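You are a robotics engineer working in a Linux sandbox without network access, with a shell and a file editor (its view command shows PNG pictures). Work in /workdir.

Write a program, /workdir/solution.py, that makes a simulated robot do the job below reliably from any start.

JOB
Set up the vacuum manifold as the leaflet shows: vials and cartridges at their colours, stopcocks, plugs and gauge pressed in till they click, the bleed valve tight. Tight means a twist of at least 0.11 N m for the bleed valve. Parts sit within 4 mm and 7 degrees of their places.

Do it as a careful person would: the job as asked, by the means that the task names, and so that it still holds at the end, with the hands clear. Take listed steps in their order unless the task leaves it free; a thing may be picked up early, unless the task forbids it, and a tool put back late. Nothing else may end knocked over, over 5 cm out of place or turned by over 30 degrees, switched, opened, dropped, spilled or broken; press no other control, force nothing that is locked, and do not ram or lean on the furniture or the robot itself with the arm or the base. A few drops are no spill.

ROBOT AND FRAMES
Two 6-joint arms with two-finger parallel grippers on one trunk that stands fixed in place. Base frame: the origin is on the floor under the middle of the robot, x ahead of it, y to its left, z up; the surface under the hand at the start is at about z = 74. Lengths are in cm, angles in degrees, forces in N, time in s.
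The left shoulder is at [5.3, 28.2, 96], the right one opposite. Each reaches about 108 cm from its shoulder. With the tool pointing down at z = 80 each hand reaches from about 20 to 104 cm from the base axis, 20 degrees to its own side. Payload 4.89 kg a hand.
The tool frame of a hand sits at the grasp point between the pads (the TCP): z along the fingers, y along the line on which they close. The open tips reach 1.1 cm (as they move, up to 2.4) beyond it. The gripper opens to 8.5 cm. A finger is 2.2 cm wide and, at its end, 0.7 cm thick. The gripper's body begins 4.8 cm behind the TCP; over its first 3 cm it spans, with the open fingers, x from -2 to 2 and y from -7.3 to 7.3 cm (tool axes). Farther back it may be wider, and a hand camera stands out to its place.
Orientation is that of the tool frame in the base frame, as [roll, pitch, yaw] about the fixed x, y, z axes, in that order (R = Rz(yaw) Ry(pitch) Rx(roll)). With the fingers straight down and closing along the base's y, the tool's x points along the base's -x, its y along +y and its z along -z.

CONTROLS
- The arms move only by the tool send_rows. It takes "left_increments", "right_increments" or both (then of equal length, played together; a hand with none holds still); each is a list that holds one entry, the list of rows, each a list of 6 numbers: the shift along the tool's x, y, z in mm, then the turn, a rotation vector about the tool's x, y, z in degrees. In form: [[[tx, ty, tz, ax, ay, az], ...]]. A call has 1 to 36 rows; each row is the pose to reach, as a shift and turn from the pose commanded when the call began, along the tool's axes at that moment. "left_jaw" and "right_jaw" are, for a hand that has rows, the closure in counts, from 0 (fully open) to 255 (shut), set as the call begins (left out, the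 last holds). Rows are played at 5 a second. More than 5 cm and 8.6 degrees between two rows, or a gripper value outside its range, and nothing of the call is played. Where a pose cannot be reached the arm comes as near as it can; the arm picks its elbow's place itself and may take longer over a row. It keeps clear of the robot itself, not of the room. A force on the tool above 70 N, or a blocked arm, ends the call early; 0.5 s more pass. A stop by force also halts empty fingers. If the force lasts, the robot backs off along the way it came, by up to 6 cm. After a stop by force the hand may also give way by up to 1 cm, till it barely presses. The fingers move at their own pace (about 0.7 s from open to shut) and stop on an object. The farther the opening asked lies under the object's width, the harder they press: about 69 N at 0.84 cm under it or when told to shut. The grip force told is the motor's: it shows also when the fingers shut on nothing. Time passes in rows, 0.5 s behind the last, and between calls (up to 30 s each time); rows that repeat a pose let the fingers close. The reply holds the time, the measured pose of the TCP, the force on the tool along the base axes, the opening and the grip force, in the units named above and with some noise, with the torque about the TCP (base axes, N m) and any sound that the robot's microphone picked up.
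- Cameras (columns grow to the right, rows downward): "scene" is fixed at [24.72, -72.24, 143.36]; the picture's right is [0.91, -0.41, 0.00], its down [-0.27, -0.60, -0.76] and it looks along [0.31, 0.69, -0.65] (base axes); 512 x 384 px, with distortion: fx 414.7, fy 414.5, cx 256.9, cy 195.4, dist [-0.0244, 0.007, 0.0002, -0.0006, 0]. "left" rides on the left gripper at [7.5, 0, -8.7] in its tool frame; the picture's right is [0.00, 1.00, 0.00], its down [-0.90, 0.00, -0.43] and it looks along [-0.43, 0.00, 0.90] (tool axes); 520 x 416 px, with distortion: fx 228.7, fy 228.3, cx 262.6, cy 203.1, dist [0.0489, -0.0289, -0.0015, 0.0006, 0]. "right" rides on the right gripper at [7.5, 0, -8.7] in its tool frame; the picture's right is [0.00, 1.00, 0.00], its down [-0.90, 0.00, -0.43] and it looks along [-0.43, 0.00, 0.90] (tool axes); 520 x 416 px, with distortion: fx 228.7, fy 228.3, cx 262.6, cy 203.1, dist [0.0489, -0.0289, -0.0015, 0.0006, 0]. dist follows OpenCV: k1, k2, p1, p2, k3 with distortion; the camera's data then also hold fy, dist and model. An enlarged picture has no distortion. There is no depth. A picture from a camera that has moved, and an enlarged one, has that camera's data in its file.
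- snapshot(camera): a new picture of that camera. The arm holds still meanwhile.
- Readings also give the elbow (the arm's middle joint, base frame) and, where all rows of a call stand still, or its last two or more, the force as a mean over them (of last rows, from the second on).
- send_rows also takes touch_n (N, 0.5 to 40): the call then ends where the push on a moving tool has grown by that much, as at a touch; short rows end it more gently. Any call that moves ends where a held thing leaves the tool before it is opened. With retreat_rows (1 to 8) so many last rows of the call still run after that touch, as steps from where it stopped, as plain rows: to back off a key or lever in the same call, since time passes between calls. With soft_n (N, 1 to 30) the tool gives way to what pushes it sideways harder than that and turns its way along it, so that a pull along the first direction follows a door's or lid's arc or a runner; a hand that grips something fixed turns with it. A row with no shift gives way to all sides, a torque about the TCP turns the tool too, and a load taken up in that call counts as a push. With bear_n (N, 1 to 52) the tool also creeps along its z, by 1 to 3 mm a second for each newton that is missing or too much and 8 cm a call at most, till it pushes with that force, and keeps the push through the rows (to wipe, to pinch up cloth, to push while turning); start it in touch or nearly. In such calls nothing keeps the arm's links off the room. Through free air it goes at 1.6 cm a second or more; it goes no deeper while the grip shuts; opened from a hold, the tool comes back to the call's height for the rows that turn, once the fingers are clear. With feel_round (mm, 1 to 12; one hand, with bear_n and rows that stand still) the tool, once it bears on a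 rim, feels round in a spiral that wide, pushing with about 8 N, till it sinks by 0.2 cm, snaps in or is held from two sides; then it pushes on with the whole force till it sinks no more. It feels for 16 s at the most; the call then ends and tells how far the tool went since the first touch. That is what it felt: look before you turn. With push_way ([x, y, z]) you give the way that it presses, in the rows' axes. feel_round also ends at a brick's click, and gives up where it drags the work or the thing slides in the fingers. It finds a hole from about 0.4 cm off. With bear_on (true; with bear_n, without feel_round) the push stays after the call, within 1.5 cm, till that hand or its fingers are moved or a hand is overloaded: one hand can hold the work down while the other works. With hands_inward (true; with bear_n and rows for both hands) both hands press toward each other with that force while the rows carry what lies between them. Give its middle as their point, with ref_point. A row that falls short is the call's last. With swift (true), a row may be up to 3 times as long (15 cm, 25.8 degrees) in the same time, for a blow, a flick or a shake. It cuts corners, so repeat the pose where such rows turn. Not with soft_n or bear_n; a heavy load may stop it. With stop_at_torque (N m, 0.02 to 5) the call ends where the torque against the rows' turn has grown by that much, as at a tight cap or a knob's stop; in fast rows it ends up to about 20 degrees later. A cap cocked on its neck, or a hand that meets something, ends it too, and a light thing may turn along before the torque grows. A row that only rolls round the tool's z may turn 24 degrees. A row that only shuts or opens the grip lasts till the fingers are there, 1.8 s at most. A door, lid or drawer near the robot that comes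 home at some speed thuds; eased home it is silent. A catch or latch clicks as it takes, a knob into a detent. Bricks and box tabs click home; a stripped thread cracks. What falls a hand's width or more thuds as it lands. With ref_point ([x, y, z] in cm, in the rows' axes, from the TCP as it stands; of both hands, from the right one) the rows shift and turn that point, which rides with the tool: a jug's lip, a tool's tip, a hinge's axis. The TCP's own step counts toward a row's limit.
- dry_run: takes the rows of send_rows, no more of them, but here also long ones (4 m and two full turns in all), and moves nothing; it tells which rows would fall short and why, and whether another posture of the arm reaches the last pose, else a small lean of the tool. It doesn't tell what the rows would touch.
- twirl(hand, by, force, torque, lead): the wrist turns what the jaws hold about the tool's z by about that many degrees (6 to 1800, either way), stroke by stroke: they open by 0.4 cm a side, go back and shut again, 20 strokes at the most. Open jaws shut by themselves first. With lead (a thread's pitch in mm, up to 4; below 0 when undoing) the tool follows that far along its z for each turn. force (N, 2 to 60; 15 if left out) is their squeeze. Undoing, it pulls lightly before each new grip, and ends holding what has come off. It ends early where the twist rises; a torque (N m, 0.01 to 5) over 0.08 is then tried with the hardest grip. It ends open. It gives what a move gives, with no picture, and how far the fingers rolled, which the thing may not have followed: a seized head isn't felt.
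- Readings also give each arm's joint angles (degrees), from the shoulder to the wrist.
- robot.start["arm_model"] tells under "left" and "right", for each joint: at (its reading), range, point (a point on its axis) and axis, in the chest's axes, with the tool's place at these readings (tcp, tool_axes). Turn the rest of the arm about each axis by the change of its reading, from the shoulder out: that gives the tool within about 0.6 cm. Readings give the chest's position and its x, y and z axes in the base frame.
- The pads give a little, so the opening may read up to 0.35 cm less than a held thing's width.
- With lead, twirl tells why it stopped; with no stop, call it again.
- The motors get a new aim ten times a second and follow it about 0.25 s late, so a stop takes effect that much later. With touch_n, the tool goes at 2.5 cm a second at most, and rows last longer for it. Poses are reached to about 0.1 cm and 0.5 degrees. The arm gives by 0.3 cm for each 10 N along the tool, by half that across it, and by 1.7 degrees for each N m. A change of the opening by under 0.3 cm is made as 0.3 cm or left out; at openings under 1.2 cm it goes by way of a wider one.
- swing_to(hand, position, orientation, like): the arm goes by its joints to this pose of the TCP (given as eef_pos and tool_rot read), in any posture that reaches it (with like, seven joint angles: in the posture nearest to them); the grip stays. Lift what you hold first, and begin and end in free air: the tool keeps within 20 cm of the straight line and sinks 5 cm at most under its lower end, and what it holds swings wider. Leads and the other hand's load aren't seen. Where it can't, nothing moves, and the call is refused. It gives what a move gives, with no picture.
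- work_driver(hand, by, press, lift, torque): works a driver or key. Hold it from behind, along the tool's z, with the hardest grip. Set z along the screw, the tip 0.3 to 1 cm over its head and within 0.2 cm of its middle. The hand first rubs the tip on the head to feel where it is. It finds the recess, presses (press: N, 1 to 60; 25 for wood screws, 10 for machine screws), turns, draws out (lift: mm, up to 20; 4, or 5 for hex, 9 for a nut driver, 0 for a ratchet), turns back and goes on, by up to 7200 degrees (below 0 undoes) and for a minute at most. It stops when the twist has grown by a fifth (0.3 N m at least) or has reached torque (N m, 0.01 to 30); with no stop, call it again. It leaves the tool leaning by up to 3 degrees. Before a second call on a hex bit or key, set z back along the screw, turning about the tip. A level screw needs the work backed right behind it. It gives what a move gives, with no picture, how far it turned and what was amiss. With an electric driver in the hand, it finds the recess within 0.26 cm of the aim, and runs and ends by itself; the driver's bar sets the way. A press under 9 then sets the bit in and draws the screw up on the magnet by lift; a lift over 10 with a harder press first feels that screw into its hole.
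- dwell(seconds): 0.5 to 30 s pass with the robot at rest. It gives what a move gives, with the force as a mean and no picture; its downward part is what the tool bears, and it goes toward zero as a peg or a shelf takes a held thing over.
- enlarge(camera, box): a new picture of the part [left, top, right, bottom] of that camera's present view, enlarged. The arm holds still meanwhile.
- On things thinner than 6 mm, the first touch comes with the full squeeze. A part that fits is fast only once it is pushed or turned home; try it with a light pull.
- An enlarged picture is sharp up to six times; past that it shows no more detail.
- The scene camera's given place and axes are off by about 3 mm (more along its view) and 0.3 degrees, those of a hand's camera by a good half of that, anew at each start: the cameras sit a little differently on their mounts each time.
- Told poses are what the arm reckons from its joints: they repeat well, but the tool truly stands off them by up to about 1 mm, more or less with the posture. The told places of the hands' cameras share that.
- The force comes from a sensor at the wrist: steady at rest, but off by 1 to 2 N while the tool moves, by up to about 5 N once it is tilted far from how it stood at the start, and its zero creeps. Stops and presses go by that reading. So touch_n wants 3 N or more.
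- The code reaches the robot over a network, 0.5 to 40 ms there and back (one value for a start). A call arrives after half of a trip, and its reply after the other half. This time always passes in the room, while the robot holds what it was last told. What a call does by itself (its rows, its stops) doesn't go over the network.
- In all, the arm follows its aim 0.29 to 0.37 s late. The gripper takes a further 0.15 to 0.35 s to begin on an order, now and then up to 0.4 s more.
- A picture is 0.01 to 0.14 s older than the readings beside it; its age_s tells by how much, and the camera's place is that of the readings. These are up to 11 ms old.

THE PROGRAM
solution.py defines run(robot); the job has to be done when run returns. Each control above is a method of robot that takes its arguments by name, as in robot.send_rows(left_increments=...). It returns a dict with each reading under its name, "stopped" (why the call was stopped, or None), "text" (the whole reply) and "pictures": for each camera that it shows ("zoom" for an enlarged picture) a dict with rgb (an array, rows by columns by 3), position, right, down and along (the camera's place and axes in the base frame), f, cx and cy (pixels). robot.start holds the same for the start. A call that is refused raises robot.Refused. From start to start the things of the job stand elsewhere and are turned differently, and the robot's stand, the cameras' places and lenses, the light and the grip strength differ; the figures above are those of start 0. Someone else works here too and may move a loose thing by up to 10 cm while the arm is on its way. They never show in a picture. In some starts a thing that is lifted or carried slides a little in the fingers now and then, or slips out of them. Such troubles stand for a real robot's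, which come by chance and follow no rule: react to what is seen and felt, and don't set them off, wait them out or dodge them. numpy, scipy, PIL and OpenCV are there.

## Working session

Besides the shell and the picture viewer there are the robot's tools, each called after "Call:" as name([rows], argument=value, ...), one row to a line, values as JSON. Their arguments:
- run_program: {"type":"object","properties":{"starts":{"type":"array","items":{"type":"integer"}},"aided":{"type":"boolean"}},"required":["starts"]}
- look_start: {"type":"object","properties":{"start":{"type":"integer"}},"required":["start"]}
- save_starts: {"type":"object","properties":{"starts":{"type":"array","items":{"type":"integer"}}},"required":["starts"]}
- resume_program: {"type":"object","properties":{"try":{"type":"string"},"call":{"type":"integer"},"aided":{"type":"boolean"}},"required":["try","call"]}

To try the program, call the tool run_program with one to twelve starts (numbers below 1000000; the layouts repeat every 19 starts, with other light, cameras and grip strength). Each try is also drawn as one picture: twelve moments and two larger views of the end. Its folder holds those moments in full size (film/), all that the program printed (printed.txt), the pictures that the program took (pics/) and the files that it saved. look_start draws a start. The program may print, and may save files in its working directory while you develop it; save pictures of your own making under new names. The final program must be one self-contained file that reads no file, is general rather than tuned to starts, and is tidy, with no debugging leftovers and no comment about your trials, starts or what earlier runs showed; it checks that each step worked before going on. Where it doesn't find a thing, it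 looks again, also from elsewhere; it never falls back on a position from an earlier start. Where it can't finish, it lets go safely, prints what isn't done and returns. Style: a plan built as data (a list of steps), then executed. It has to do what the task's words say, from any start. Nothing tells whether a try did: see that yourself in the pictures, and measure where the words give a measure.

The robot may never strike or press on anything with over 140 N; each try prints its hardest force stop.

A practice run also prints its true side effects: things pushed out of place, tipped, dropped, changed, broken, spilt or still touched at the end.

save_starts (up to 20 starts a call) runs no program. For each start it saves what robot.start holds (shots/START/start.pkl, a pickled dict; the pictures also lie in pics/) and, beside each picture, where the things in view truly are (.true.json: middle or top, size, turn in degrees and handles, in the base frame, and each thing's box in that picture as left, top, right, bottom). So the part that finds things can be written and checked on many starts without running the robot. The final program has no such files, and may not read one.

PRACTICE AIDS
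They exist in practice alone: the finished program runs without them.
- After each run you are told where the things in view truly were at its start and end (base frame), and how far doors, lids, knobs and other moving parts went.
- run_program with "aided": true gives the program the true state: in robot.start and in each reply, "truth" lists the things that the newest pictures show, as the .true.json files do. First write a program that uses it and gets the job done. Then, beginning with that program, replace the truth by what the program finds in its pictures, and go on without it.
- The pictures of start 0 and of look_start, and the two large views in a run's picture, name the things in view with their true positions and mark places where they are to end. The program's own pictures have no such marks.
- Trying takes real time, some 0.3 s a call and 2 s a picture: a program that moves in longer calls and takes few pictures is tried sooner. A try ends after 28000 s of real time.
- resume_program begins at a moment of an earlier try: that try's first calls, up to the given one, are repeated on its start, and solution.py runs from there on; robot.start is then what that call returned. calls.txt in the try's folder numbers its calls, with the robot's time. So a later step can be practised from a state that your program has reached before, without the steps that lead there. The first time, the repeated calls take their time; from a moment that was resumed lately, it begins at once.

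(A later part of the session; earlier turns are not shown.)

```bash
cd /workdir; cat src/d_arm.py src/e_bench.py
```

```text
# ---------------------------------------------------------------- the arms

OPEN = 8.5
GIVE = np.array([0.015, 0.015, 0.03])
DOWN = np.diag([-1.0, 1.0, -1.0])
MOUNT = Pose(turn(Y, -25.53) @ turn(Z, 90), (7.5, 0, -8.7))
WIDE = 132, 30, 392, 238
FINGER_BOXES = (100, 220, 230, 324), (295, 220, 425, 324)


class Trouble(Exception):
    """A step can't go on as it was planned."""


def tip_at(gap):
    """How far the fingertips reach beyond the TCP at this opening."""
    return np.sqrt(5.75 ** 2 - (gap / 2 - 0.57) ** 2) - 3.3


@functools.lru_cache(None)
def hand_shape(gap):
    """The gripper in the tool's frame; its hull takes in the camera too."""
    half, tip = gap / 2, tip_at(gap)
    pieces = [Box(span(2.0), span(3.8), (-10, -4.8), None), Box(span(2.0), span(6.3 + 0.12 * gap), (-9.5, -5.8), None),
              Box((-5.4, -2.0), span(2.2), (-11.8, -8.1), None), Rod(3.8, (-20, -9.5), None)]
    for s in (-1, 1):
        for wide, inner, outer, back, front in ((1.1, 0, 0.7, 3.75, 0), (0.75, 0.7, 1.4, 3.75, 0.8), (1.4, 0.3, 2.1, 4.4, 3.5),
                                                (1.6, 0.8, 3.2, 5.1, 4.4), (1.95, 1.5, 4.0, tip + 5.8, 5.1)):
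            pieces.append(Box(span(wide), sorted((s * (half + inner), s * (half + outer))), (tip - back, tip - front), None))
    shape, camera = Shape(pieces), Shape([Box((2.0, 9.8), span(2.2), (-11.2, -8.1), None)])
    fine, coarse = shape.skin(0.4), shape.skin(1.2)
    points = np.vstack([fine[fine[:, 2] > tip - 3], coarse[coarse[:, 2] <= tip - 3], camera.skin(1.2)])
    shape.hull = points[shape.distance(points) > -0.01]
    return shape


def finger_shape():
    """The edges of the open fingers that a hand's camera sees."""
    shape = Shape([Box((0, 0), (0, 0), (0, 0), None)])
    rows = []
    for s in (-1, 1):
        for a, b, outward, paint in (((1.1, 4.405, 0.7), (1.1, 4.405, -2.56), -Y, "light"),
                                     ((1.1, 4.89, -0.9), (1.1, 4.89, -2.56), Y, "light"),
                                     ((1.1, 4.455, -2.66), (1.1, 4.84, -2.66), -Z, "light"),
                                     ((-0.7, 4.27, 1.1), (0.7, 4.27, 1.1), Z, "dark"),
                                     ((-1.1, 4.27, 0.7), (-1.1, 4.27, -1.9), -X, "dark")):
            a, b, outward = np.array([a, b, outward]) * [1, s, 1]
            rows += [np.r_[a + (b - a) * share, unit(b - a), unit(MOUNT.p - a), outward,
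                           PAINTS.index(paint), np.linalg.norm(b - a) / 12, 1] for share in (np.arange(12) + 0.5) / 12]
    shape.edges = np.array(rows)
    return shape


def clearance(points, things, far=3.0):
    """How far the points keep from the things, up to far."""
    least = far
    for thing in things:
        local = thing.pose.local(points)
        near = local[((local > thing.shape.low - least) & (local < thing.shape.high + least)).all(1)]
        if len(near):
            least = min(least, thing.shape.distance(near).min())
        if least <= 0:
            break
    return least


class Chain:
    """An arm's joints, by the robot's own model of them."""

    def __init__(self, model, chest):
        self.live = np.linalg.norm(model["axis"], axis=1) > 0.5
        self.home, self.limits = np.array(model["at"])[self.live], np.array(model["range"])[self.live]
        self.axes = unit(np.array(model["axis"])[self.live]) @ chest.R.T
        self.points = chest(np.array(model["point"])[self.live])
        self.tool = chest @ Pose(np.array(model["tool_axes"]).T, model["tcp"])

    def place(self, joints):
        """The tool's pose, and a point and the direction of each joint's axis."""
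        moved, points, axes = Pose(), [], []
        turns = Rotation.from_rotvec(self.axes * np.radians(joints - self.home)[:, None]).as_matrix()
        for point, axis, R in zip(self.points, self.axes, turns):
            points.append(moved(point))
            axes.append(moved.R @ axis)
            moved = moved @ Pose(R, point - R @ point)
        return moved @ self.tool, np.array(points), np.array(axes)

    def solve(self, pose):
        """The joint angles for a pose, in the arm's usual posture and clear of their limits; or None."""
        joints = self.home.copy()
        level = swing(pose.R[:, 2], self.tool.R[:, 2]) @ pose.R
        joints[-1] += heading(self.tool.R.T @ level[:, 0]) * np.sign(self.axes[-1] @ self.tool.R[:, 2])
        for _ in range(25):
            now, points, axes = self.place(joints)
            error = np.r_[pose.p - now.p, 30 * Rotation.from_matrix(pose.R @ now.R.T).as_rotvec()]
            if np.linalg.norm(error) < 0.03:
                joints[-1] = wrap(joints[-1])
                inside = (joints > self.limits[:, 0] + 6) & (joints < self.limits[:, 1] - 6)
                return joints if inside.all() and joints[2] > 14 and 15 < joints[4] < 165 else None
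            slopes = np.c_[np.cross(axes, now.p - points), 30 * axes]
            step = np.degrees(slopes @ np.linalg.solve(slopes.T @ slopes + np.eye(6), error))
            joints += step * min(1, 25 / np.abs(step).max())
        return None

    def links(self, joints):
        """Points along the middle of the forearm and the wrist."""
        points = self.place(joints)[1][2:]
        return np.vstack([np.linspace(a, b, 8) for a, b in zip(points, points[1:])])


class Arm:
    def __init__(self, robot, side):
        self.robot, self.side, self.sign = robot, side, 1 if side == "left" else -1
        start = robot.start
        self.chain = Chain(start["arm_model"][side], Pose(np.array(start["chest axes"]).T, start["chest position"]))
        self.clicked, self.tried, self.tare = False, [], np.zeros(3)
        self.read(start)
        self.lens, self.mount, self.balance = start["pictures"][side], MOUNT, np.ones(3)
        self.held = self.held_gap = self.dropped = None
        self.parking = Pose(DOWN, (46, 58 * self.sign, 106))

    @property
    def parked(self):
        return self.pose.apart(self.parking)[0] < 2

    @property
    def part(self):
        """The held part, where it is now."""
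        return self.held.at(self.pose @ self.held.pose)

    def holding(self, pose):
        """The pose of the tool that puts the held part at this pose."""
        return pose @ self.held.pose.inverse()

    def read(self, reply):
        reading = lambda name: np.array(reply[f"{self.side}_{name}"], float)
        self.pose = Pose(Rotation.from_euler("xyz", reading("tool_rot"), degrees=True).as_matrix(), reading("eef_pos"))
        self.gap, self.squeeze = float(reading("finger_gap")), float(reading("grasp_force"))
        self.force, self.torque = reading("ft_force"), reading("wrist_torque")
        self.joints = reading("joint angles")[self.chain.live]
        self.clicked |= any(sound in str(reply.get("heard")) for sound in ("snap", "click"))
        return reply

    def send(self, poses, gap=None, **options):
        """Plays the poses as rows, until one call is stopped."""
        if gap is not None:
            options[f"{self.side}_jaw"] = int(np.clip(round(255 * (1 - gap / OPEN)), 0, 255))
        for first in range(0, len(poses), 36):
            steps = [self.pose.inverse() @ pose for pose in poses[first:first + 36]]
            rows = [np.r_[10 * s.p, Rotation.from_matrix(s.R).as_rotvec(degrees=True)].tolist() for s in steps]
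            reply = self.read(self.robot.send_rows(**{f"{self.side}_increments": [rows]}, **options))
            if self.held and (self.squeeze < 5 or self.gap < 0.25):
                self.dropped, self.held = self.part, None
                raise Trouble(f"the {self.dropped.name} slipped out of the fingers")
            if self.held and abs(self.gap - self.held_gap) > 0.25:
                self.held_gap = self.gap
                raise Trouble(f"the {self.held.name} has turned in the fingers")
            if reply["stopped"]:
                break
        return reply

    def follow(self, corners, pace=3.5, **options):
        """Moves in straight lines through the poses, by so many cm a row, and slower toward the end."""
        poses = [self.pose]
        for pose in corners:
            distance, degrees = poses[-1].apart(pose)
            count = max(1, int(np.ceil(max(distance / pace, degrees / 7))))
            poses += [poses[-1].toward(pose, (k + 1) / count) for k in range(count)]
        return self.send(poses[1:-1] + [poses[-2].toward(poses[-1], 0.7), poses[-1], poses[-1]], **options)

    def move(self, *corners, **options):
        """Like follow, through free air."""
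        reply = self.follow(corners, **options)
        if not reply["stopped"] and self.pose.apart(corners[-1])[0] > 0.12:
            reply = self.follow(corners[-1:], **options)
        if reply["stopped"] or self.pose.apart(corners[-1])[0] > 0.8:
            raise Trouble(f"the {self.side} arm was stopped short ({reply['stopped']})")

    def grip(self, gap):
        self.send([self.pose] * 3, gap)

    @property
    def load(self):
        return self.force - self.tare

    def lean(self, push):
        """Shifts the tool by as much as brings it nearer to pushing straight down with this force."""
        self.send([self.pose.moved(self.pose.R @ (GIVE * ((self.load - push * Z) @ self.pose.R)))] * 3)

    def room(self, pose, things, gap, held=None, far=3.0):
        """How far the hand at this pose, with what it holds, keeps from the things."""
        points = hand_shape(round(gap, 1)).hull
        if held:
            points = np.vstack([points, held.pose(held.shape.hull)])
        near = [t for t in things if np.linalg.norm(t.middle - pose.p) < t.shape.reach + 22 + far]
        return clearance(pose(points), near, far)

    def reach(self, pose, things):
        """The joint angles for a pose if the arm keeps off itself, the trunk, the table and the things there; or None."""
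        joints = self.chain.solve(pose)
        if joints is not None and 25 < joints[4] < 140:
            links = self.chain.links(joints)
            off_trunk = (links[:, 0] + np.maximum(links[:, 2] - 92, 0)).min() > 23
            if off_trunk and links[:, 2].min() > TABLE + 8 and clearance(links, things, 8) > 7:
                return joints
        return None

    def route(self, goal, things):
        """A free way to the goal: up, across by the joints, and down."""
        carried = hand_shape(round(self.gap, 1)).hull
        if self.held:
            carried = np.vstack([carried, self.held.pose(self.held.shape.hull)])
        here = self.pose
        tight = min(self.room(pose, things, self.gap, self.held) for pose in (here, goal))
        for height, back in itertools.product((6, 11, 16, 23, 29), (0, 0.6)):
            ends = [pose.moved((Z - back * X) * max(TABLE + height - pose(carried)[:, 2].min(), 0)) for pose in (here, goal)]
            first, last = (self.chain.solve(pose) for pose in ends)
            if last is None:
                continue
            first = self.joints if first is None else np.r_[first[:-1], self.joints[-1] + wrap(first[-1] - self.joints[-1])]
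            count = int(max(np.abs(last - first).max() / 12, ends[0].apart(ends[1])[0] / 5)) + 1
            across = [self.chain.place(joints)[0] for joints in np.linspace(first, last, count + 1)[1:-1]]
            upright = [a.toward(b, share) for a, b in ((here, ends[0]), (goal, ends[1])) for share in (0.25, 0.5, 0.75, 1)]
            if (all(self.room(pose, things, self.gap, self.held) > min(tight - 0.1, 0.8) for pose in upright)
                    and all(pose(carried)[:, 2].min() > TABLE + 4 and self.room(pose, things, self.gap, self.held) > 2
                            for pose in across)):
                return [pose for pose in [ends[0], *across, ends[1]] if pose.apart(here)[0] + pose.apart(here)[1] > 0.3] + [goal]
        raise Trouble(f"the {self.side} arm finds no free way")

    def travel(self, goal, things, **options):
        self.move(*self.route(goal, things), **options)

    def picture(self, box):
        return self.robot.enlarge(camera=self.side, box=[int(v) for v in box])["pictures"]["zoom"]

    def look(self, box=WIDE):
        blocks = [Thing("hand", self.pose, hand_shape(round(self.gap, 1)))] + ([self.part] if self.held else [])
        return View(self.picture(box), self.pose @ self.mount, self.balance, blocks)

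    def look_at(self, point, half):
        """A view that is enlarged to show so many cm round the point."""
        local = (self.pose @ self.mount).local(point)
        size = np.array(self.lens["rgb"].shape[1::-1])
        at = local[:2] / local[2] * self.lens["f"] + [self.lens["cx"], self.lens["cy"]]
        reach = size * np.clip(half * self.lens["f"] / local[2] / size[1], 0.09, 0.3)
        at = np.clip(at, reach, size - reach)
        return self.look(np.r_[at - reach, at + reach])

    def calibrate(self):
        """Finds how the camera truly sits on the hand from the open fingers, and its colour cast from the table."""
        pictures = [self.picture(box) for box in FINGER_BOXES]
        views = [View(picture, MOUNT) for picture in pictures]
        fingers = Thing("fingers", Pose(), finger_shape())
        shifts, scores = grid(*[(0.6, 0.06)] * 3), 0
        for view in views:
            points, _, normal, paints, lengths = view.outline(fingers)
            at, across = view.project(points[:, None] + shifts), 4 * normal[:, None]
            scores = scores + lengths @ view.contrast(at - across, at + across, paints)
        fingers = fit(fingers.at(Pose(p=shifts[scores.argmax()])), views, (), (1, 1, 1, 0.2, 0.2, 0.3), (0.08, 0.06, 0.04, 0.04))
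        if fingers.match > 0.3:
            self.mount = fingers.pose.inverse() @ MOUNT


# --------------------------------------------------- what is on the table

RACKS = ("vial rack", "cartridge rack", "stopcock rack", "plug rack", "gauge rack")
LARGE = ("lid", "carrier")
PARTS = {"valve": 1, "stopcock": 4, "plug": 2, **{f"{c} {kind}": 1 for kind in ("vial", "cartridge") for c in COLOURS},
         "gauge": 1, "lid": 1, "carrier": 1}


def slack_of(thing):
    if thing.shape.reach > 5:
        return (1.0, 1.0, 0.15, 0.5, 0.5, 20)
    return UPRIGHT if abs(thing.axis[2]) > 0.999 else FREE


def read_strip(tank, views):
    """Where each colour is on the strip, as a place along the tank."""
    points = tank.pose([[-4.6, y, PLATE_TOP] for y in SLOTS])
    votes = {colour: np.zeros(4) for colour in COLOURS}
    for view, colour in itertools.product(views, COLOURS):
        at = view.project(points)
        votes[colour] += sample(view.map(colour), at) * view.shows(at) * ~tank.hides(points, view.eye, -0.04)
    order = max(itertools.permutations(COLOURS), key=lambda order: sum(votes[c][k] for k, c in enumerate(order)))
    return dict(zip(order, SLOTS))


class Bench:
    """The arms, and where things are: the fixed and the placed ones, and the parts that are still loose."""

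    def __init__(self, robot):
        self.robot = robot
        self.arms = {side: Arm(robot, side) for side in ("right", "left")}
        self.fixed, self.loose, self.wanted = [], [], dict(PARTS)
        self.placed, self.last_seen, self.holes = {}, {}, []
        self.strip = self.area = self.taken_from = None
        self.detours = 0

    def things(self, *but):
        return [thing for thing in self.fixed + self.loose if thing not in but]

    def named(self, name):
        return [thing for thing in self.fixed if thing.name == name]

    def missing(self):
        counts = {name: count - sum(t.name == name for t in self.loose) for name, count in self.wanted.items()}
        return {name: count for name, count in counts.items() if count > 0}

    def settle(self, part, label):
        """Notes that a part is at its place."""
        if part.name in LARGE and part.pose.R[:, 0] @ self.named("tank")[0].pose.R[:, 0] < 0:
            part.pose = part.pose @ Pose(turn(Z, 180))
        self.wanted[part.name] -= 1
        self.placed[label] = part
        self.loose.remove(part)
        self.fixed.append(part)

    def doubt(self, label):
        """Counts a placed part as loose again, so that it is looked at anew."""
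        if part := self.placed.pop(label, None):
            self.wanted[part.name] += 1
            part.looked_at_by = None
            self.fixed.remove(part)
            self.loose.append(part)

    def arms_for(self, point):
        """The arms, the handier one for this place first."""
        return sorted(self.arms.values(), key=lambda arm: -arm.sign * (point[1] + 10 * arm.sign * (not arm.parked)))

    def park(self, arm):
        if not arm.parked:
            arm.travel(arm.parking, self.things(), pace=4.8)

    def use(self, arm):
        """Gives an arm the table to itself."""
        for other in self.arms.values():
            if other is not arm:
                self.park(other)
        return arm

    def sweep(self, arm, height, offset=0):
        """Views from above of an arm's half of the table."""
        views = []
        for row, y in enumerate((48, 28, 8)):
            for x in (42, 56, 70, 83)[::-1 if row % 2 else 1]:
                pose = Pose(DOWN, (x + offset, (y + offset) * arm.sign, TABLE + height))
                if arm.chain.solve(pose) is not None and arm.room(pose, self.things(), arm.gap) > 2:
                    arm.travel(pose, self.things(), pace=4.8)
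                    views.append(arm.look())
        return views

    def survey(self):
        """The first look at everything."""
        self.fixed, self.loose, views = [], [], []
        for arm in self.arms.values():
            self.use(arm).travel(Pose(DOWN, (56, 40 * arm.sign, 104)), ())
            arm.calibrate()
            raw = self.sweep(arm, 30.5)
            grey = np.median(np.vstack([view.raw[::8, ::8].reshape(-1, 3) for view in raw]), axis=0)
            arm.balance = grey.mean() / grey
            views += [view.balanced(arm.balance) for view in raw]
        for offset in (7, -6):
            self.fixed += find_large(["tank"], views)
            if self.fixed:
                break
            views = [view for arm in self.arms.values() for view in self.sweep(self.use(arm), 31, offset)]
        if not self.fixed:
            raise Trouble("the tank isn't seen")
        self.strip = read_strip(self.fixed[0], views)
        self.fixed += find_leaflet(self.fixed[0], views)
        self.search(views, LARGE)
        self.fixed += find_large(RACKS, views, self.things())
        self.search(views, PARTS)
        self.area = cv2.convexHull(np.float32([thing.pose.p[:2] for thing in self.things()]))
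        return True

    def search(self, views, names):
        """Looks in the views for those of the named parts that are missing."""
        wanted = {name: count for name, count in self.missing().items() if name in names}
        if large := [name for name in LARGE if wanted.pop(name, 0)]:
            self.loose += find_large(large, views, self.things())
        if wanted:
            self.loose += find_small(wanted, views, self.things(), self.holes)

    def views_of(self, arm, point, half, count=3):
        """Close views of a place from several sides, enlarged to show so many cm round it."""
        views, things = [], self.things()
        for x, y in ((-2, 9), (-11, 0), (-2, -9), (-12, 10), (-12, -10), (5, 0), (-19, 4), (-19, -6)):
            for height in (14, 20, 27):
                z = max(TABLE + height, point[2] + height - 4, point[2] + 1.5 * half - 7)
                pose = Pose(DOWN, (point[0] + x + 7.5, point[1] + y * arm.sign, z))
                if len(views) < count and arm.reach(pose, things) is not None and arm.room(pose, things, arm.gap) > 2.5:
                    arm.travel(pose, things)
                    views.append(arm.look_at(point, half))
                    break
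        return views

    def refit(self, arm, things, views):
        """Fits those of the things anew that the views show well; gives the ones that aren't there any more."""
        gone = []
        for thing in things:
            showing = [view for view in views if view.shows(view.project(thing.middle), 25) or thing.shape.reach > 5]
            if len(showing) >= 2:
                again = fit(thing, showing, self.things(thing), slack_of(thing))
                if again.match > 0.4:
                    thing.pose, thing.match, thing.looked_at_by = again.pose, again.match, arm
                elif again.seen > 3 * thing.shape.reach and not thing.fast:
                    gone.append(thing)
        return gone

    def measure(self, arm, base, point):
        """Measures with an arm's own camera where a base is, and the others of its kind."""
        views = self.views_of(arm, point, 11)
        self.refit(arm, [thing for thing in self.fixed if thing.kind == base.kind], views)

    def study(self, part):
        """Takes a close look at a loose part and at those around it."""
        arm = self.use(self.arms_for(part.middle)[0])
        views = self.views_of(arm, part.middle, max(10, part.shape.reach))
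        near = [thing for thing in self.loose if thing is part or thing.shape.reach < 5 and thing.distance(part.middle[None])[0] < 9]
        part.looked_at_by = arm
        gone = self.refit(arm, near, views)
        if part not in gone and part.match < 0.75 and part.name not in LARGE:
            for rival in find_small({part.name: 1}, views, self.things(part), self.holes):
                if overlap(rival, part) and rival.match > part.match + 0.03:
                    part.pose, part.match = rival.pose, rival.match
        for thing in gone:
            self.loose.remove(thing)
            self.last_seen[thing.name] = thing.middle
        self.search(views, [thing.name for thing in gone])

    def look_round(self):
        """Looks for the parts that have gone, round where they were last seen."""
        while self.last_seen:
            name, place = self.last_seen.popitem()
            if name in self.missing():
                arm = self.use(self.arms_for(place)[0])
                self.search(self.views_of(arm, np.r_[place[:2], TABLE + 3], 19, 5), [name])

    def look_everywhere(self, name):
        for height, offset in ((30, 6), (24, -5)):
            for arm in self.arms_for(self.fixed[0].middle):
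                if not any(thing.name == name for thing in self.loose):
                    self.search(self.sweep(self.use(arm), height, offset), [name])

    def find(self, name):
        """The loose parts of a name, after a close look at each."""
        for _ in range(9):
            self.look_round()
            self.look_everywhere(name)
            parts = [thing for thing in self.loose if thing.name == name]
            unsure = [part for part in parts if not part.looked_at_by]
            if not unsure:
                break
            self.study(unsure[0])
        if unsure or not parts:
            raise Trouble(f"no {name} is found")
        return parts
```

```bash
cd /workdir; cat src/f_grasp.py src/g_moves.py
```

```text
# ------------------------------------------------------- choosing a grasp

ANY_TURN = range(0, 360, 15)
SLANTS = (0, *(sign * slant for slant in (30, 42, 54, 66, 78, 90, 110, 130, 150) for sign in (1, -1)), 180)

# width: where the pads grip; widest: what they must pass; depths: of a grip along the axis, from the top;
# levels: of a slanted grip, from the tip; squeeze: how far under the width the jaws are sent.
Hold = namedtuple("Hold", "width widest depths levels squeeze")
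HOLDS = {
    "valve": Hold(2.58, 2.58, (1.15,), (2.4,), OPEN),
    "gauge": Hold(4.18, 4.18, (1.7, 1.2), (3.4,), OPEN),
    "carrier": Hold(1.36, 1.36, (2.0,), (), OPEN),
    "lid": Hold(1.7, 1.7, (2.1,), (), OPEN),
    "vial": Hold(1.74, 1.78, (1.4, 1.0), (6.3,), 0.4),
    "plug": Hold(1.38, 1.38, (1.2,), (2.4, 2.7), OPEN),
    "stopcock": Hold(1.3, 1.3, (1.4, 0.55), (3.4, 3.9), OPEN),
    "cartridge": Hold(1.56, 2.02, (1.6,), (5.4, 4.4), 0.4),
}
Grasp = namedtuple("Grasp", "pose width widest opening squeeze cost")
# entry: how far above the goal the part meets the base that takes it; final: whether it is to stay there.
Goal = namedtuple("Goal", "pose entry base final cost", defaults=(0.0, None, False, 0.0))
Pick = namedtuple("Pick", "arm part grasp exit goal release cost")


def grasps(part, slants):
    """Ways to hold a part, as poses of the tool in the part's frame; a slant is the angle of the fingers to its axis."""
    hold, top = HOLDS[part.kind], part.shape.high[2]
    up = part.pose.R.T @ Z
    standing = abs(up[2]) > 0.97
    first = -heading(part.pose.R[:, 0]) * np.sign(up[2]) if standing else heading(up)
    rolls = first + np.array(ANY_TURN if abs(up[2]) > 0.7 else (0, 180))
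    for slant, roll in itertools.product(slants, rolls):
        R = turn(Z, roll) @ turn(Y, slant) @ DOWN
        tilt = angle(R[:, 2], -up)
        if tilt > 58:
            continue
        width, centre = hold.width if slant else hold.widest, np.zeros(3)
        if part.kind == "stopcock" and slant:
            lever = max(1.23 * abs(R[0, 1]) + 0.26 * abs(R[1, 1]), width / 2)
            width, centre = lever + width / 2, R[:, 1] * np.sign(R[0, 1]) * (lever - width / 2) / 2
        tip = tip_at(width)
        if slant == 0:
            anchors = [(top - depth, Z * tip, 0.1 * k) for k, depth in enumerate(hold.depths)]
        elif slant == 180:
            anchors = [(level + 0.7, Z * tip, 0) for level in hold.levels[:1]]
        else:
            outward = R.T @ turn(Z, roll) @ X * np.sign(slant)
            corner = Z * tip - X * 1.1 * np.clip(3 * outward[0], -1, 1)
            bites = [hold.width / 2 * share - 0.11 for share in ((1.2,) if standing else (1, 0.75))]
            anchors = [(level, corner + outward * min(bite, 1.2), 0.15 * k + 0.3 * j)
                       for k, level in enumerate(hold.levels) for j, bite in enumerate(bites)]
        for level, anchor, cost in anchors:
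            pose, widest = Pose(R, centre + Z * level - R @ anchor), max(width, hold.widest)
            cost += 0.004 * max(tilt, min(abs(slant), 180 - abs(slant))) + 0.2 * (slant < 0)
            if hand_shape(round(width, 1)).distance(pose.local(part.shape.hull)).min() > -0.1:
                yield from (Grasp(pose, width, widest, widest + spare, hold.squeeze, cost + 0.25 * (spare < 1)) for spare in (1.3, 0.7))


def pinches(part):
    """Ways to pinch a lying part across any of its widths, well enough to move it into the clear."""
    points = part.pose(part.shape.skin(0.12))
    level = part.middle[2]
    for yaw, tilt, lean in itertools.product(ANY_TURN, (0, 25, -25), (0, 15, -15)):
        R = turn(Z, heading(part.axis) + yaw) @ turn(Y, tilt) @ turn(X, lean) @ DOWN
        local = (points - part.middle) @ R
        for aside, lift in itertools.product(np.arange(-3, 3.1, 0.5), (0.12, 0.5)):
            sink = (level - TABLE - lift + aside * R[2, 0] - 1.1 * abs(R[2, 0])) / -R[2, 2] - 1.5 * abs(R[2, 1])
            between = local[(np.abs(local[:, 0] - aside) < 1.1) & (local[:, 2] < sink)]
            if len(between) < 20:
                continue
            low, high = between[:, 1].min(), between[:, 1].max()
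            a, b = between[between[:, 1] < low + 0.03], between[between[:, 1] > high - 0.03]
            skew = np.linalg.norm(np.maximum(0, np.maximum(a.min(0) - b.max(0), b.min(0) - a.max(0))[::2])) / (high - low)
            edge = min(min(1.1 - np.abs(side[:, 0] - aside).min(), sink - side[:, 2].min()) for side in (a, b))
            width, beside = high - low, np.ptp(local[np.abs(local[:, 0] - aside) < 1.35, 1])
            if skew < 0.4 and edge > 0.14 and beside < width + 0.2 < OPEN - 0.3:
                pose = Pose(R, part.middle + R @ (aside, (low + high) / 2, sink - tip_at(width)))
                for spare in (1.1, 0.5):
                    yield Grasp(part.pose.inverse() @ pose, width, width, min(width + spare, OPEN), HOLDS[part.kind].squeeze,
                                0.5 + 2 * skew + 1.5 * max(0.5 - edge, 0) + 0.005 * (abs(tilt) + 2 * abs(lean)) + 0.4 * (spare < 1))


def backed(pose, distance):
    return pose.moved(-pose.R[:, 2] * distance)


def ease(arm, pose, gap, things, least=0.1):
    """The cost of the hand going to a pose along its fingers: high where it is tight, None where it can't."""
    points = hand_shape(round(gap, 1)).hull
    heights = pose(points)[:, 2] - TABLE
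    if heights.min() < 0.04 or heights[points[:, 2] < -2].min() < 0.6:
        return None
    room = 0.7
    for distance in (0, 1, 2.5, 4.5):
        room = min(room, arm.room(backed(pose, distance), things, gap, far=0.7))
        if room < least:
            return None
    joints = arm.reach(pose, things)
    if joints is None or arm.reach(backed(pose, 5).moved(4 * Z), things) is None:
        return None
    return 2 * (0.7 - room) + 0.002 * abs(joints[-1])


def way_out(arm, part, grasp, things):
    """The shifts by which a held part comes free, or None."""
    pose, hull = part.pose @ grasp.pose, part.pose(part.shape.hull)
    snug = clearance(hull, things, 0.15) - 0.06
    along = part.axis * [1, 1, 0]
    across = np.cross(Z, along)
    ways = [[]] + [[0.15 * Z + shift * length] for length in (1.2, 2.5, 4) for shift in (along, across, -across, -along)]
    for way in ways:
        corners = [np.zeros(3), *way, (way[-1] if way else 0) + Z * 4]
        shifts = np.vstack([np.linspace(a, b, 7)[1:] for a, b in zip(corners, corners[1:])])
        if all(clearance(hull + s, things, 0.2) > snug and arm.room(pose.moved(s), things, grasp.width, far=0.2) > 0.08 for s in shifts):
            return corners[1:]
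    return None


def feasible(arm, part, candidates, things, spread=9.0):
    """Those of the grasps that the arm can make where the part is, with their whole cost, the best first."""
    options, least = [], 9.0
    for grasp in sorted(candidates, key=lambda grasp: grasp.cost):
        if grasp.cost > least + spread:
            break
        pose = part.pose @ grasp.pose
        cost = ease(arm, pose, grasp.opening, things)
        if cost is not None:
            tried = sum(distance < 0.4 and degrees < 10 for distance, degrees in map(pose.apart, arm.tried))
            options.append(grasp._replace(cost=grasp.cost + cost + 0.6 * tried))
            least = min(least, options[-1].cost)
    return sorted(options, key=lambda grasp: grasp.cost)


def best_goal(arm, grasp, goals, things, known):
    """The cost, the goal and the opening to let go with, for the goal that suits a grasp best; or None."""
    best = None
    goals = sorted(goals, key=lambda goal: goal.cost - 0.01 * np.trace(DOWN @ goal.pose.R @ grasp.pose.R))
    for goal, spare in itertools.product(goals, (0.5, 0)):
        pose, release = goal.pose @ grasp.pose, grasp.widest + 0.45 + spare
        cost = goal.cost + 0.2 * (not spare) + 0.005 * max(angle(pose.R[:, 2], -Z) - 45, 0)
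        if best and cost + 0.12 > best[0]:
            continue
        key = (*np.round(pose.p * 8), *np.round(pose.R.ravel() * 8), round(release, 1))
        if key not in known:
            neighbours = [thing for thing in things if thing.shape.reach < 5]
            free = arm.room(pose.moved(-0.25 * Z), neighbours, grasp.width, far=0.2) > 0.1
            known[key] = ease(arm, pose, release, things) if free else None
        if known[key] is not None and (not best or cost + known[key] < best[0]):
            best = cost + known[key], goal, release
    return best


def plan_pick(arm, part, options, goals, things):
    """The best way to take a part with one of the grasps and to put it at one of the goals; or None."""
    best, known = None, {}
    for grasp in options:
        if best and grasp.cost >= best.cost - 0.12:
            break
        end = best_goal(arm, grasp, goals, things, known)
        if end and (not best or grasp.cost + end[0] < best.cost):
            way = way_out(arm, part, grasp, things)
            best = Pick(arm, part, grasp, way, end[1], end[2], grasp.cost + end[0]) if way else best
    return best


# --------------------------------------------------------- choosing a move

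EASY = 1.6


def seat_goals(bench, step):
    """The place of a step, with each turn that the part may have there; the one that it should have comes first."""
    base = bench.named(step.base)[0]
    return sorted((Goal(base.pose @ Pose(turn(Z, yaw), step.seat), step.entry, base, True, cost)
                   for yaw, cost in step.turns.items()), key=lambda goal: goal.cost)


def rack_goals(bench, part):
    """The free holes of the part's own rack."""
    goals = []
    for rack in bench.named(rack_of(part.name)):
        for hole in rack.shape.holes:
            foot = rack.pose([*hole.at, rack_floor(part.name)])
            if not any(overlap(part.at(Pose(p=foot)), other) for other in bench.loose):
                goals += [Goal(Pose(turn(Z, yaw), foot), hole.z - rack_floor(part.name), rack, cost=1.0) for yaw in ANY_TURN]
    return goals


def clear_spots(bench, arm, part):
    """Places on the table with room around them, the roomiest and nearest first."""
    things = bench.things(part)
    places = np.array([[x, y * arm.sign, TABLE + 1.5] for x in range(42, 84, 3) for y in range(-6, 52, 3)], float)
    places = places[[cv2.pointPolygonTest(bench.area, tuple(place[:2]), True) > 2 for place in places]]
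    room = np.min([thing.distance(places) for thing in things], axis=0)
    worth = np.minimum(room, 9) - 0.04 * np.linalg.norm(places - part.middle, axis=1)
    spots = []
    for k in np.argsort(-worth):
        if room[k] > part.shape.reach + 1 and all(np.linalg.norm(places[k] - spot) > 8 for spot in spots):
            spots.append(places[k])
    return spots[:3]


def lying_goals(part, spot, yaw):
    """The part on its side at a spot, its head toward yaw: as it is rolled now, and rolled otherwise."""
    level = part.axis * [1, 1, 0] if abs(part.axis[2]) < 0.999 else X
    R = turn(Z, yaw - heading(level)) @ swing(part.axis, level) @ part.pose.R
    goals = []
    for roll in ANY_TURN:
        pose = Pose(R @ turn(Z, roll), spot - R @ (Z * part.shape.middle))
        goals.append(Goal(pose.moved(Z * (TABLE - pose(part.shape.hull)[:, 2].min())), cost=0.004 * abs(wrap(roll))))
    return goals


def straight_move(bench, arm, part, step, things):
    """A way to bring the part to its place with one grasp, or None."""
    return plan_pick(arm, part, feasible(arm, part, grasps(part, step.slants), things), seat_goals(bench, step), things)


def move_to_rack(bench, arm, part, things):
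    return plan_pick(arm, part, feasible(arm, part, grasps(part, SLANTS), things), rack_goals(bench, part), things)


def move_aside(bench, arm, part, suits):
    """A way to lay the part down in the clear, in a pose that suits what is to come; or None."""
    things = bench.things(part)
    options = feasible(arm, part, grasps(part, SLANTS), things)
    if abs(part.axis[2]) < 0.7:
        options = sorted(options + feasible(arm, part, pinches(part), things, 0.0), key=lambda grasp: grasp.cost)
    if any(way_out(arm, part, grasp, things) for grasp in options):
        for spot, yaw in itertools.product(clear_spots(bench, arm, part), (135, 180, 90, -135, 45, -90, 0, -45)):
            goals = lying_goals(part, spot, yaw * arm.sign)
            if suits(part.at(goals[0].pose), things) and (pick := plan_pick(arm, part, options, goals, things)):
                return pick
    return None


def detour(bench, arm, part, step):
    """A way to stand the part in its rack, or to lay it down elsewhere, so that it can be grasped better; or None."""
    def seated(laid, things):
        onward = straight_move(bench, arm, laid, step, things)
        return onward and onward.cost < EASY

    def racked(laid, things):
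        return move_to_rack(bench, arm, laid, things)

    if part.name in LARGE:
        return None
    return (step.slants != (0,) and move_aside(bench, arm, part, seated)
            or racked(part, bench.things(part)) or move_aside(bench, arm, part, racked))


def plan_move(bench, step, parts):
    """The next move toward a step: straight to its place, or by a detour, or of a part that is in the way."""
    for rank in (0, 1):
        pairs = [(bench.arms_for(part.middle)[rank], part) for part in parts]
        picks = []
        for arm, part in sorted(pairs, key=lambda pair: -pair[1].axis[2]):
            if all(pick.cost > 0.6 for pick in picks) and (pick := straight_move(bench, arm, part, step, bench.things(part))):
                picks.append(pick)
        best = min(picks, key=lambda pick: pick.cost, default=None)
        if best and best.cost < EASY + 0.4 * bench.detours:
            return best
        for arm, part in pairs:
            if pick := detour(bench, arm, part, step):
                picks.append(pick._replace(cost=pick.cost + 0.6 + 0.4 * bench.detours))
                if pick.cost < EASY:
                    break
        if picks:
            return min(picks, key=lambda pick: pick.cost)
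    for part in parts:
        for other in sorted(bench.loose, key=lambda thing: thing.distance(part.middle[None])[0])[1:3]:
            if other.name not in LARGE and np.linalg.norm(other.middle - part.middle) < 8:
                if pick := move_aside(bench, bench.arms_for(other.middle)[0], other, lambda laid, things: True):
                    return pick
    raise Trouble(f"there is no way to take the {step.part}")
```

```bash
cd /workdir; cat src/h_skills.py src/i_plan.py
```

```text
# ------------------------------------------------------------------ skills

TIGHT, FIRM = 0.11, 52
PROBES = [np.zeros(3)] + [turn(Z, yaw) @ X * radius for radius, step in ((0.24, 60), (0.45, 40)) for yaw in range(0, 360, step)]


def proud(arm, pose):
    """How far the held part stands above this pose."""
    return arm.part.pose.p[2] - pose.p[2]


def check_hold(arm):
    """Measures how the held part sits in the fingers, where it may have slid or tipped."""
    held = arm.part
    view = arm.look_at(held.middle, min(held.shape.reach * 1.2, 9))
    view.blocks.pop()
    across = arm.pose.R[:, 1]
    frame = np.c_[unit(np.cross(across, held.axis)), across, held.axis]
    pivot = Z * held.pose.local(arm.pose(1.6 * Z))[2]

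    def fitted(thing, loose):
        slack = (0.07 * loose, 0.05, 0.25 * loose, 0.4, 2.5 * loose, 4 * loose)
        return fit(thing, [view], (), slack, (0.3, 0.2, 0.12, 0.08, 0.05, 0.04), frame, pivot)

    found = fitted(held, 1)
    if found.match < 0.6:
        shifts = grid((0.6, 0.1), (0, 1), (1.4, 0.1)) @ frame.T
        tipped = [held.at(held.pose.turned(turn(across, tip), held.pose(pivot))) for tip in range(-24, 25, 4)]
        scores = np.array([slide(thing, [view], shifts, gap=0.08) for thing in tipped])
        tip, shift = np.unravel_index(scores.argmax(), scores.shape)
        slid = fitted(held.at(tipped[tip].pose.moved(shifts[shift])), 2)
        note("slid?", arm, view, found, slid)
        if slid.match > max(found.match + 0.2, 0.65) and slid.match * slid.seen > 1.3 * found.match * found.seen:
            found = slid
    note("hold", arm, view, held, found)
    if found.match > 0.4:
        arm.held = found.at(arm.pose.inverse() @ found.pose)


def last_look(bench, arm, part):
    """Makes sure that a part is still there, and corrects its place across the line of sight."""
    view = arm.look_at(part.middle, min(part.shape.reach + 1.5, 9))
    near, far = (fit(part, [view], bench.things(part), (0.3, 0.3, 0.05, 0.5, 0.5, 1.5), (*first, 0.15, 0.1, 0.06),
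                     swing(Z, view.eye - part.middle)) for first in ((0.2,), (0.5, 0.3)))
    again = far if far.match > near.match + 0.15 else near
    note("last", arm, view, part, again)
    if again.match > 0.35:
        part.pose = again.pose
    elif again.seen > 0.5 * view.outline(part)[4].sum():
        raise Trouble(f"the {part.name} is no longer where it was")


def feel_table(arm, grasp):
    """Brings the open fingertips down on the table, and lifts them so that they just clear it when they are shut."""
    start = arm.pose
    arm.follow([start.moved(-0.5 * Z)], pace=0.08, touch_n=4)
    longer = (tip_at(grasp.width) - tip_at(grasp.opening)) * -start.R[2, 2]
    state(arm, "table %.2f" % (arm.pose.p[2] - start.p[2]))
    arm.send([Pose(start.R, arm.pose.p + Z * (longer + 0.04))] * 2)


def close_on(bench, arm, part, grasp):
    """Grips a part."""
    arm.travel(backed(part.pose @ grasp.pose, 5), bench.things(), gap=grasp.opening)
    arm.tried.append(part.pose @ grasp.pose)
    last_look(bench, arm, part)
    pose = part.pose @ grasp.pose
    arm.move(backed(pose, 3), pace=1.5)
    arm.follow([pose], pace=0.3, touch_n=8)
    if arm.pose.apart(pose)[0] > 0.4:
        raise Trouble(f"the fingers met something on their way to the {part.name}")
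    if pose(hand_shape(round(grasp.width, 1)).hull)[:, 2].min() < TABLE + 0.2:
        feel_table(arm, grasp)
    arm.grip(max(grasp.width - grasp.squeeze, 0))
    state(arm, "grip")
    if arm.squeeze < 8 or not -0.55 < arm.gap - grasp.width < 0.5:
        raise Trouble(f"the fingers missed the {part.name}")


def take(bench, pick):
    arm, part = pick.arm, pick.part
    close_on(bench, arm, part, pick.grasp)
    bench.loose.remove(part)
    bench.taken_from = part.pose.moved(pick.exit[-1] * [1, 1, 0])
    held = arm.pose.inverse() @ part.pose
    arm.held, arm.held_gap = part.at(held.moved(Y * (pick.grasp.pose.inverse().p - held.p))), arm.gap
    arm.move(*[arm.pose.moved(shift) for shift in pick.exit], pace=1.0)


def withdraw(arm, opening):
    arm.grip(opening)
    arm.move(backed(arm.pose, 1.5), backed(arm.pose, 4), pace=1.0)


def let_go(bench, arm, opening, fast=False):
    """Opens the fingers and draws them back; gives the part as it was left."""
    part, arm.held = arm.part, None
    part.fast = fast
    bench.loose.append(part)
    withdraw(arm, opening)
    return part


def hover(bench, arm, goal):
    """Carries the held part over its goal; gives the pose that it is to have, as the camera sees both from there."""
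    arm.travel(arm.holding(goal.pose.moved(Z * (goal.entry + 2.2))), bench.things())
    check_hold(arm)
    pose, part = goal.pose, arm.part
    if goal.base and part.name not in LARGE:
        view = arm.look_at(pose(Z * goal.entry), 9)
        base = fit(goal.base, [view], bench.things(goal.base), (0.15, 0.15, 0.06, 0.1, 0.1, 0.4), (0.3, 0.2, 0.12, 0.08, 0.06))
        note("aim", arm, view, goal.base, base)
        if base.match > 0.4:
            pose = base.pose @ goal.base.pose.inverse() @ pose
        elif base.match < 0.3:
            raise Trouble(f"the {base.name} is no longer where it was")
    if not (goal.final and part.kind in ("stopcock", *LARGE)):
        pose = Pose(swing(part.axis, pose.R[:, 2]) @ part.pose.R, pose.p)
    if goal.final and arm.room(arm.holding(pose), bench.things(), arm.gap) < -0.05:
        raise Trouble(f"the {part.name} has slid too far in the fingers")
    arm.move(arm.holding(pose.moved(Z * (goal.entry + 1.8))), pace=1.0)
    arm.tare, arm.clicked = arm.force, False
    return pose


def touch_down(arm, pose):
    """Goes over a pose of the tool, and down toward it till something bears."""
    depth = arm.pose.p[2] - pose.p[2]
    if arm.pose.apart(pose.moved(Z * depth))[0] > 0.1:
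        arm.move(pose.moved(Z * depth), pace=1.0)
    arm.follow([pose], pace=0.15 if depth < 5 else 0.3, touch_n=4)


def press(arm, most, depth):
    """Pushes straight down by this depth at most, giving way to the sides, till something clicks or bears so much."""
    lowest = arm.pose.p[2] - depth
    for _ in range(40):
        if arm.clicked or arm.load[2] > most - 1 or arm.pose.p[2] < lowest:
            break
        arm.lean(min(max(arm.load[2], 0) + 9, most + 3))
    state(arm, "press %d" % _)


def relax(arm):
    """Takes the push and the side forces off what is under the tool."""
    for _ in range(6):
        if np.linalg.norm(arm.load - Z) < 2:
            break
        arm.lean(1 + 0.15 * max(arm.load[2], 0))
    state(arm, "relax")


def is_caught(arm):
    """Whether something keeps the held part from moving to either side."""
    across = unit(arm.pose.R[:, 1] * [1, 1, 0])
    for way in (across, -across):
        for _ in range(7):
            arm.send([arm.pose.moved(0.12 * way)] * 2)
            if arm.load @ way < -5:
                break
        else:
            return False
        state(arm, "caught %d" % _)
    relax(arm)
    return True


def landings(arm, pose):
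    """Lowers the held part till it bears, each time a little beside the last; yields how far it is above the pose."""
    for shift in PROBES:
        touch_down(arm, arm.holding(pose.moved(shift - Z)))
        state(arm, "touch %.2f" % proud(arm, pose))
        yield proud(arm, pose)
        relax(arm)
        arm.move(arm.pose.moved(Z * 0.6), pace=1.0)
    raise Trouble(f"the {arm.held.name} doesn't find its place")


def set_down(bench, arm, goal):
    """Sets the held part down at its goal."""
    pose = hover(bench, arm, goal)
    for height in landings(arm, pose):
        press(arm, 6, height + 1)
        if not goal.entry or proud(arm, pose) < min(goal.entry * 0.6, 1.5):
            relax(arm)
            return False


def press_in(bench, arm, goal):
    """Presses the held part into its port; tells whether it clicked."""
    pose = hover(bench, arm, goal)
    for height in landings(arm, pose):
        press(arm, 20, goal.entry + 0.7)
        if arm.clicked or proud(arm, pose) < height - 0.12:
            press(arm, FIRM, goal.entry + 0.5 - (height - proud(arm, pose)))
            relax(arm)
            if not (arm.clicked or is_caught(arm)):
                raise Trouble(f"the {arm.held.name} gave way in the fingers")
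            return arm.clicked


def tamp(bench, arm, part):
    """Presses on a part that stands in its port with the shut fingertips; tells whether it clicked."""
    top, things = part.pose(Z * part.shape.high[2]), bench.things(part)
    poses = [Pose(turn(Z, yaw) @ DOWN, top + Z * tip_at(0)) for yaw in (0, 45, -45, 90, -90)]
    pose = max(poses, key=lambda pose: arm.room(pose.moved(-Z), things, 0, far=1.0))
    arm.travel(pose.moved(Z * 2), bench.things(), gap=0)
    arm.tare, arm.clicked = arm.force, False
    touch_down(arm, pose.moved(-Z * 0.8))
    state(arm, "tamp")
    press(arm, FIRM + 4, 2.2)
    relax(arm)
    arm.move(arm.pose.moved(Z * 3), pace=1.5)
    return arm.clicked


def grip_in_place(bench, arm, part, pose):
    """Grips a part from above where it stands, so that it can be turned to this pose; gives the opening to let go with."""
    things = bench.things(part)
    options = [(grasp.cost + end[0], grasp, end[2]) for grasp in feasible(arm, part, grasps(part, (0,)), things)
               if (end := best_goal(arm, grasp, [Goal(pose)], things, {}))]
    if not options:
        raise Trouble(f"there is no way to turn the {part.name}")
    _, grasp, opening = min(options, key=lambda option: option[0])
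    close_on(bench, arm, part, grasp)
    return opening


def turn_in_place(bench, arm, part, pose):
    """Turns a part in its port to the heading of this pose."""
    opening = grip_in_place(bench, arm, part, pose)
    way, start = wrap(heading(pose.R[:, 0]) - heading(part.pose.R[:, 0])), arm.pose
    arm.follow([start.turned(turn(Z, way * share), part.pose.p) for share in np.linspace(0, 1, int(abs(way) / 4) + 3)], stop_at_torque=0.4)
    part.pose = part.pose.turned(turn(Z, heading(arm.pose.R @ start.R.T @ X)), part.pose.p)
    state(arm, "turn %.1f %s" % (way, arm.torque))
    withdraw(arm, opening)


def twist(arm, torque):
    """Turns what is between the fingers a little farther, with the hardest grip; tells whether it bears this torque."""
    if arm.joints[-1] > 120:
        arm.move(arm.pose @ Pose(turn(Z, -45)))
    arm.grip(0)
    reply = arm.send([arm.pose @ Pose(turn(Z, roll)) for roll in range(1, 31)], stop_at_torque=torque)
    state(arm, "twist %s" % arm.torque)
    return bool(reply["stopped"])


def tighten(arm):
    """Turns the valve that is between the fingers in its thread; tells whether it got tight."""
    for _ in range(6):
        reply = arm.read(arm.robot.twirl(hand=arm.side, by=1800, force=25, torque=1.5 * TIGHT, lead=0.8))
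        state(arm, "twirl")
        if reply["stopped"] and twist(arm, 1.2 * TIGHT):
            return True
    return False


def screw_in(bench, arm, goal):
    """Sets the held part on its thread and, if it is held from above, screws it in; tells whether it is tight."""
    pose = hover(bench, arm, goal)
    next(landings(arm, pose))
    arm.send([arm.pose] * 5, bear_n=8, feel_round=3, push_way=(-Z @ arm.pose.R).tolist())
    relax(arm)
    if angle(arm.pose.R[:, 2], -Z) > 8:
        return False
    part, arm.held = arm.held, None
    tight = tighten(arm)
    arm.held = part
    return tight


# ---------------------------------------------------------------- the plan

# seat: the part's place on the base; entry: how deep it goes in; turns: those it may have about its axis, with their cost;
# slants: of the fingers to its axis; skill: puts the held part at its place;
# finish: does what is still to do there, or tells that nothing is.
Step = namedtuple("Step", "label part base seat entry turns slants skill finish")


def build_plan(strip):
    """The leaflet's steps, for the places that the colours have on the strip. A step that comes again is a check."""
    straight, slanted = (0,), [slant for slant in SLANTS if abs(slant) <= 90]
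    any_way, lengthwise = dict.fromkeys(ANY_TURN, 0), {0: 0, 180: 0}
    handle_to_strip = {yaw: 0.15 * (yaw != 180) + 0.001 * abs(yaw - 180) for yaw in ANY_TURN}
    colours = sorted(COLOURS, key=strip.get)
    stopcocks = [Step(f"stopcock at {c}", "stopcock", "lid", (0, strip[c], LID_PORT - 2.03), 2.03,
                      handle_to_strip, slanted, press_in, is_home) for c in colours]
    cartridges = [Step(f"{c} cartridge", f"{c} cartridge", "lid", (0, strip[c], LID_PORT + 1.7), 0.97,
                       any_way, slanted, set_down, rests) for c in colours]
    return [
        Step("bleed valve", "valve", "tank", VALVE_PORT - Z * 0.75, 0.75, any_way, slanted, screw_in, is_tight),
        Step("gauge", "gauge", "tank", GAUGE_PORT - Z * 1.35, 1.4, any_way, slanted, press_in, is_home),
        Step("carrier", "carrier", "tank", Z * PLATE_TOP, TANK_TOP - PLATE_TOP, lengthwise, straight, set_down, rests),
        *[Step(f"{c} vial", f"{c} vial", "carrier", (0, strip[c], 0.68), CARRIER_TOP - 0.68,
               any_way, straight, set_down, rests) for c in colours],
        Step("lid", "lid", "tank", Z * (TANK_TOP - 0.72), 0.72, lengthwise, straight, set_down, rests),
        *[Step(f"{side} plug", "plug", "lid", (0, y, LID_PORT - 1.1), 1.1,
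               any_way, slanted, press_in, is_home) for side, y in zip(("right", "left"), END_SLOTS)],
        *stopcocks * 2,
        *cartridges * 2,
    ]


def offsets(part, goal):
    """How far a part is from a goal: aside, above it, tilted, and turned."""
    off = part.pose.p - goal.pose.p
    return np.linalg.norm(off[:2]), off[2], angle(part.axis, Z), abs(wrap(heading(part.pose.R[:, 0]) - heading(goal.pose.R[:, 0])))


def sits_at(step, part, goal):
    """Whether a part rests at its place, or stands in the port there."""
    aside, above, tilt, turned = offsets(part, goal)
    if step.finish is rests:
        return aside < 0.35 and above < 0.35 and tilt < 6 and (part.name not in LARGE or min(turned, 180 - turned) < 3)
    return part.fast or aside < 0.45 and above < step.entry + 0.1 and tilt < 15


def rests(bench, part, goal):
    return True


def is_tight(bench, part, goal):
    if part.fast and offsets(part, goal)[1] < 0.35:
        return True
    arm = bench.use(part.looked_at_by)
    opening = grip_in_place(bench, arm, part, part.pose)
    part.fast = tighten(arm)
    withdraw(arm, opening)
    confirm(bench, arm, part, goal)
    return False


def is_home(bench, part, goal):
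    arm = bench.use(part.looked_at_by)
    if not part.fast:
        part.fast = tamp(bench, arm, part) or offsets(part, goal)[1] < 0.2
    elif part.kind == "stopcock" and offsets(part, goal)[3] > 3.5:
        turn_in_place(bench, arm, part, Pose(goal.pose.R, part.pose.p))
    else:
        return True
    confirm(bench, arm, part, goal)
    return False


def confirm(bench, arm, part, goal):
    """Measures how a part that was let go sits at its goal, and where the lid has got to."""
    part.looked_at_by = None
    views, others = bench.views_of(arm, part.middle, max(part.shape.reach, 7), 2), bench.things(part)
    seated = Pose(swing(part.axis, Z) @ part.pose.R, goal.pose.p)
    fitted = [fit(part.at(pose), views, others, (0.3, 0.3, 0.3, 2, 2, 10)) for pose in (part.pose, seated)]
    if part.name not in LARGE and (part.kind == "stopcock" or max(thing.match for thing in fitted) < 0.6):
        fitted += standing(part.name, goal.pose.p, 0.4 if part.fast else goal.entry, views, others)
    seen = max(fitted, key=lambda thing: thing.score)
    note("confirm", arm, views[0], part.at(goal.pose), seen)
    if seen.match > 0.45:
        part.pose, part.looked_at_by = seen.pose, arm
    if goal.base.name == "lid":
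        bench.refit(arm, [goal.base], views)
    print("     off", seen.pose.p - goal.pose.p, "tilt %.1f yaw %.1f" % offsets(seen, goal)[2:])


def attempt(bench, step):
    """Makes one move toward a step, or tells that the step is done."""
    bench.holes = [(step.part, seat_goals(bench, step)[0].pose.p, step.entry)]
    parts = bench.find(step.part)
    goal = seat_goals(bench, step)[0]
    for part in parts:
        if sits_at(step, part, goal):
            done = step.finish(bench, part, goal)
            if done:
                bench.settle(part, step.label)
            return done
    pick = plan_move(bench, step, parts)
    arm, goal = bench.use(pick.arm), pick.goal
    if goal.base and goal.base.looked_at_by is not arm:
        before = goal.base.pose
        bench.measure(arm, goal.base, goal.pose.p)
        goal = goal._replace(pose=goal.base.pose @ before.inverse() @ goal.pose)
    describe(pick)
    take(bench, pick)
    fast = (step.skill if goal.final else set_down)(bench, arm, goal)
    part = let_go(bench, arm, pick.release, fast)
    bench.detours = 0 if goal.final else bench.detours + 1
    if goal.final:
        confirm(bench, arm, part, goal)
    return False


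def carry_back(bench, arm):
    if arm.held:
        arm.follow([arm.pose.moved(Z * 3)], pace=0.5, touch_n=10)
        hover(bench, arm, Goal(bench.taken_from, 1.5))


def put_down(bench, arm):
    if arm.held:
        touch_down(arm, arm.pose.moved(Z * (TABLE - 1 - arm.part.pose(arm.held.shape.hull)[:, 2].min())))
        let_go(bench, arm, min(arm.gap + 0.8, OPEN))


def back_off(bench, arm):
    if arm.held:
        arm.dropped, arm.held = arm.part, None
    if arm.squeeze > 5 and arm.gap > 0.25:
        arm.grip(min(arm.gap + 0.8, OPEN))
    if arm.pose.p[2] < TABLE + 26:
        arm.follow([backed(arm.pose, 3), backed(arm.pose, 3).moved(3 * Z)], pace=0.5, touch_n=15)


def recover(bench):
    """Frees the hands after trouble: what is still held is put back where it came from, and all is to be measured anew."""
    for arm, measure in itertools.product(bench.arms.values(), (carry_back, put_down, back_off)):
        try:
            measure(bench, arm)
        except (Trouble, bench.robot.Refused) as trouble:
            print(f"  {trouble}")
        if arm.dropped:
            bench.last_seen[arm.dropped.name], arm.dropped = arm.dropped.middle, None
    for thing in bench.things():
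        thing.looked_at_by = None


def persist(bench, action, *arguments):
    """Repeats an action till it tells that it is done, and recovers from trouble; tells whether it got done."""
    troubles = 0
    for _ in range(16):
        try:
            if action(bench, *arguments):
                return True
        except (Trouble, bench.robot.Refused) as trouble:
            print(f"  {trouble}")
            recover(bench)
            troubles += 1
            if troubles == 6:
                break
    return False


def clear_away(bench):
    for arm in bench.arms.values():
        bench.park(arm)
    return True


def run(robot):
    bench = Bench(robot)
    if not persist(bench, Bench.survey):
        print("Not done: the manifold isn't found, so nothing is set up.")
        return
    plan = build_plan(bench.strip)
    for step in plan:
        print("Check:" if step.label in bench.placed else "Step:", step.label)
        bench.doubt(step.label)
        if not persist(bench, attempt, step):
            break
    persist(bench, clear_away)
    left = [label for label in dict.fromkeys(step.label for step in plan) if label not in bench.placed]
    print("Not done: " + ", ".join(left) if left else "The manifold is set up.")
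```

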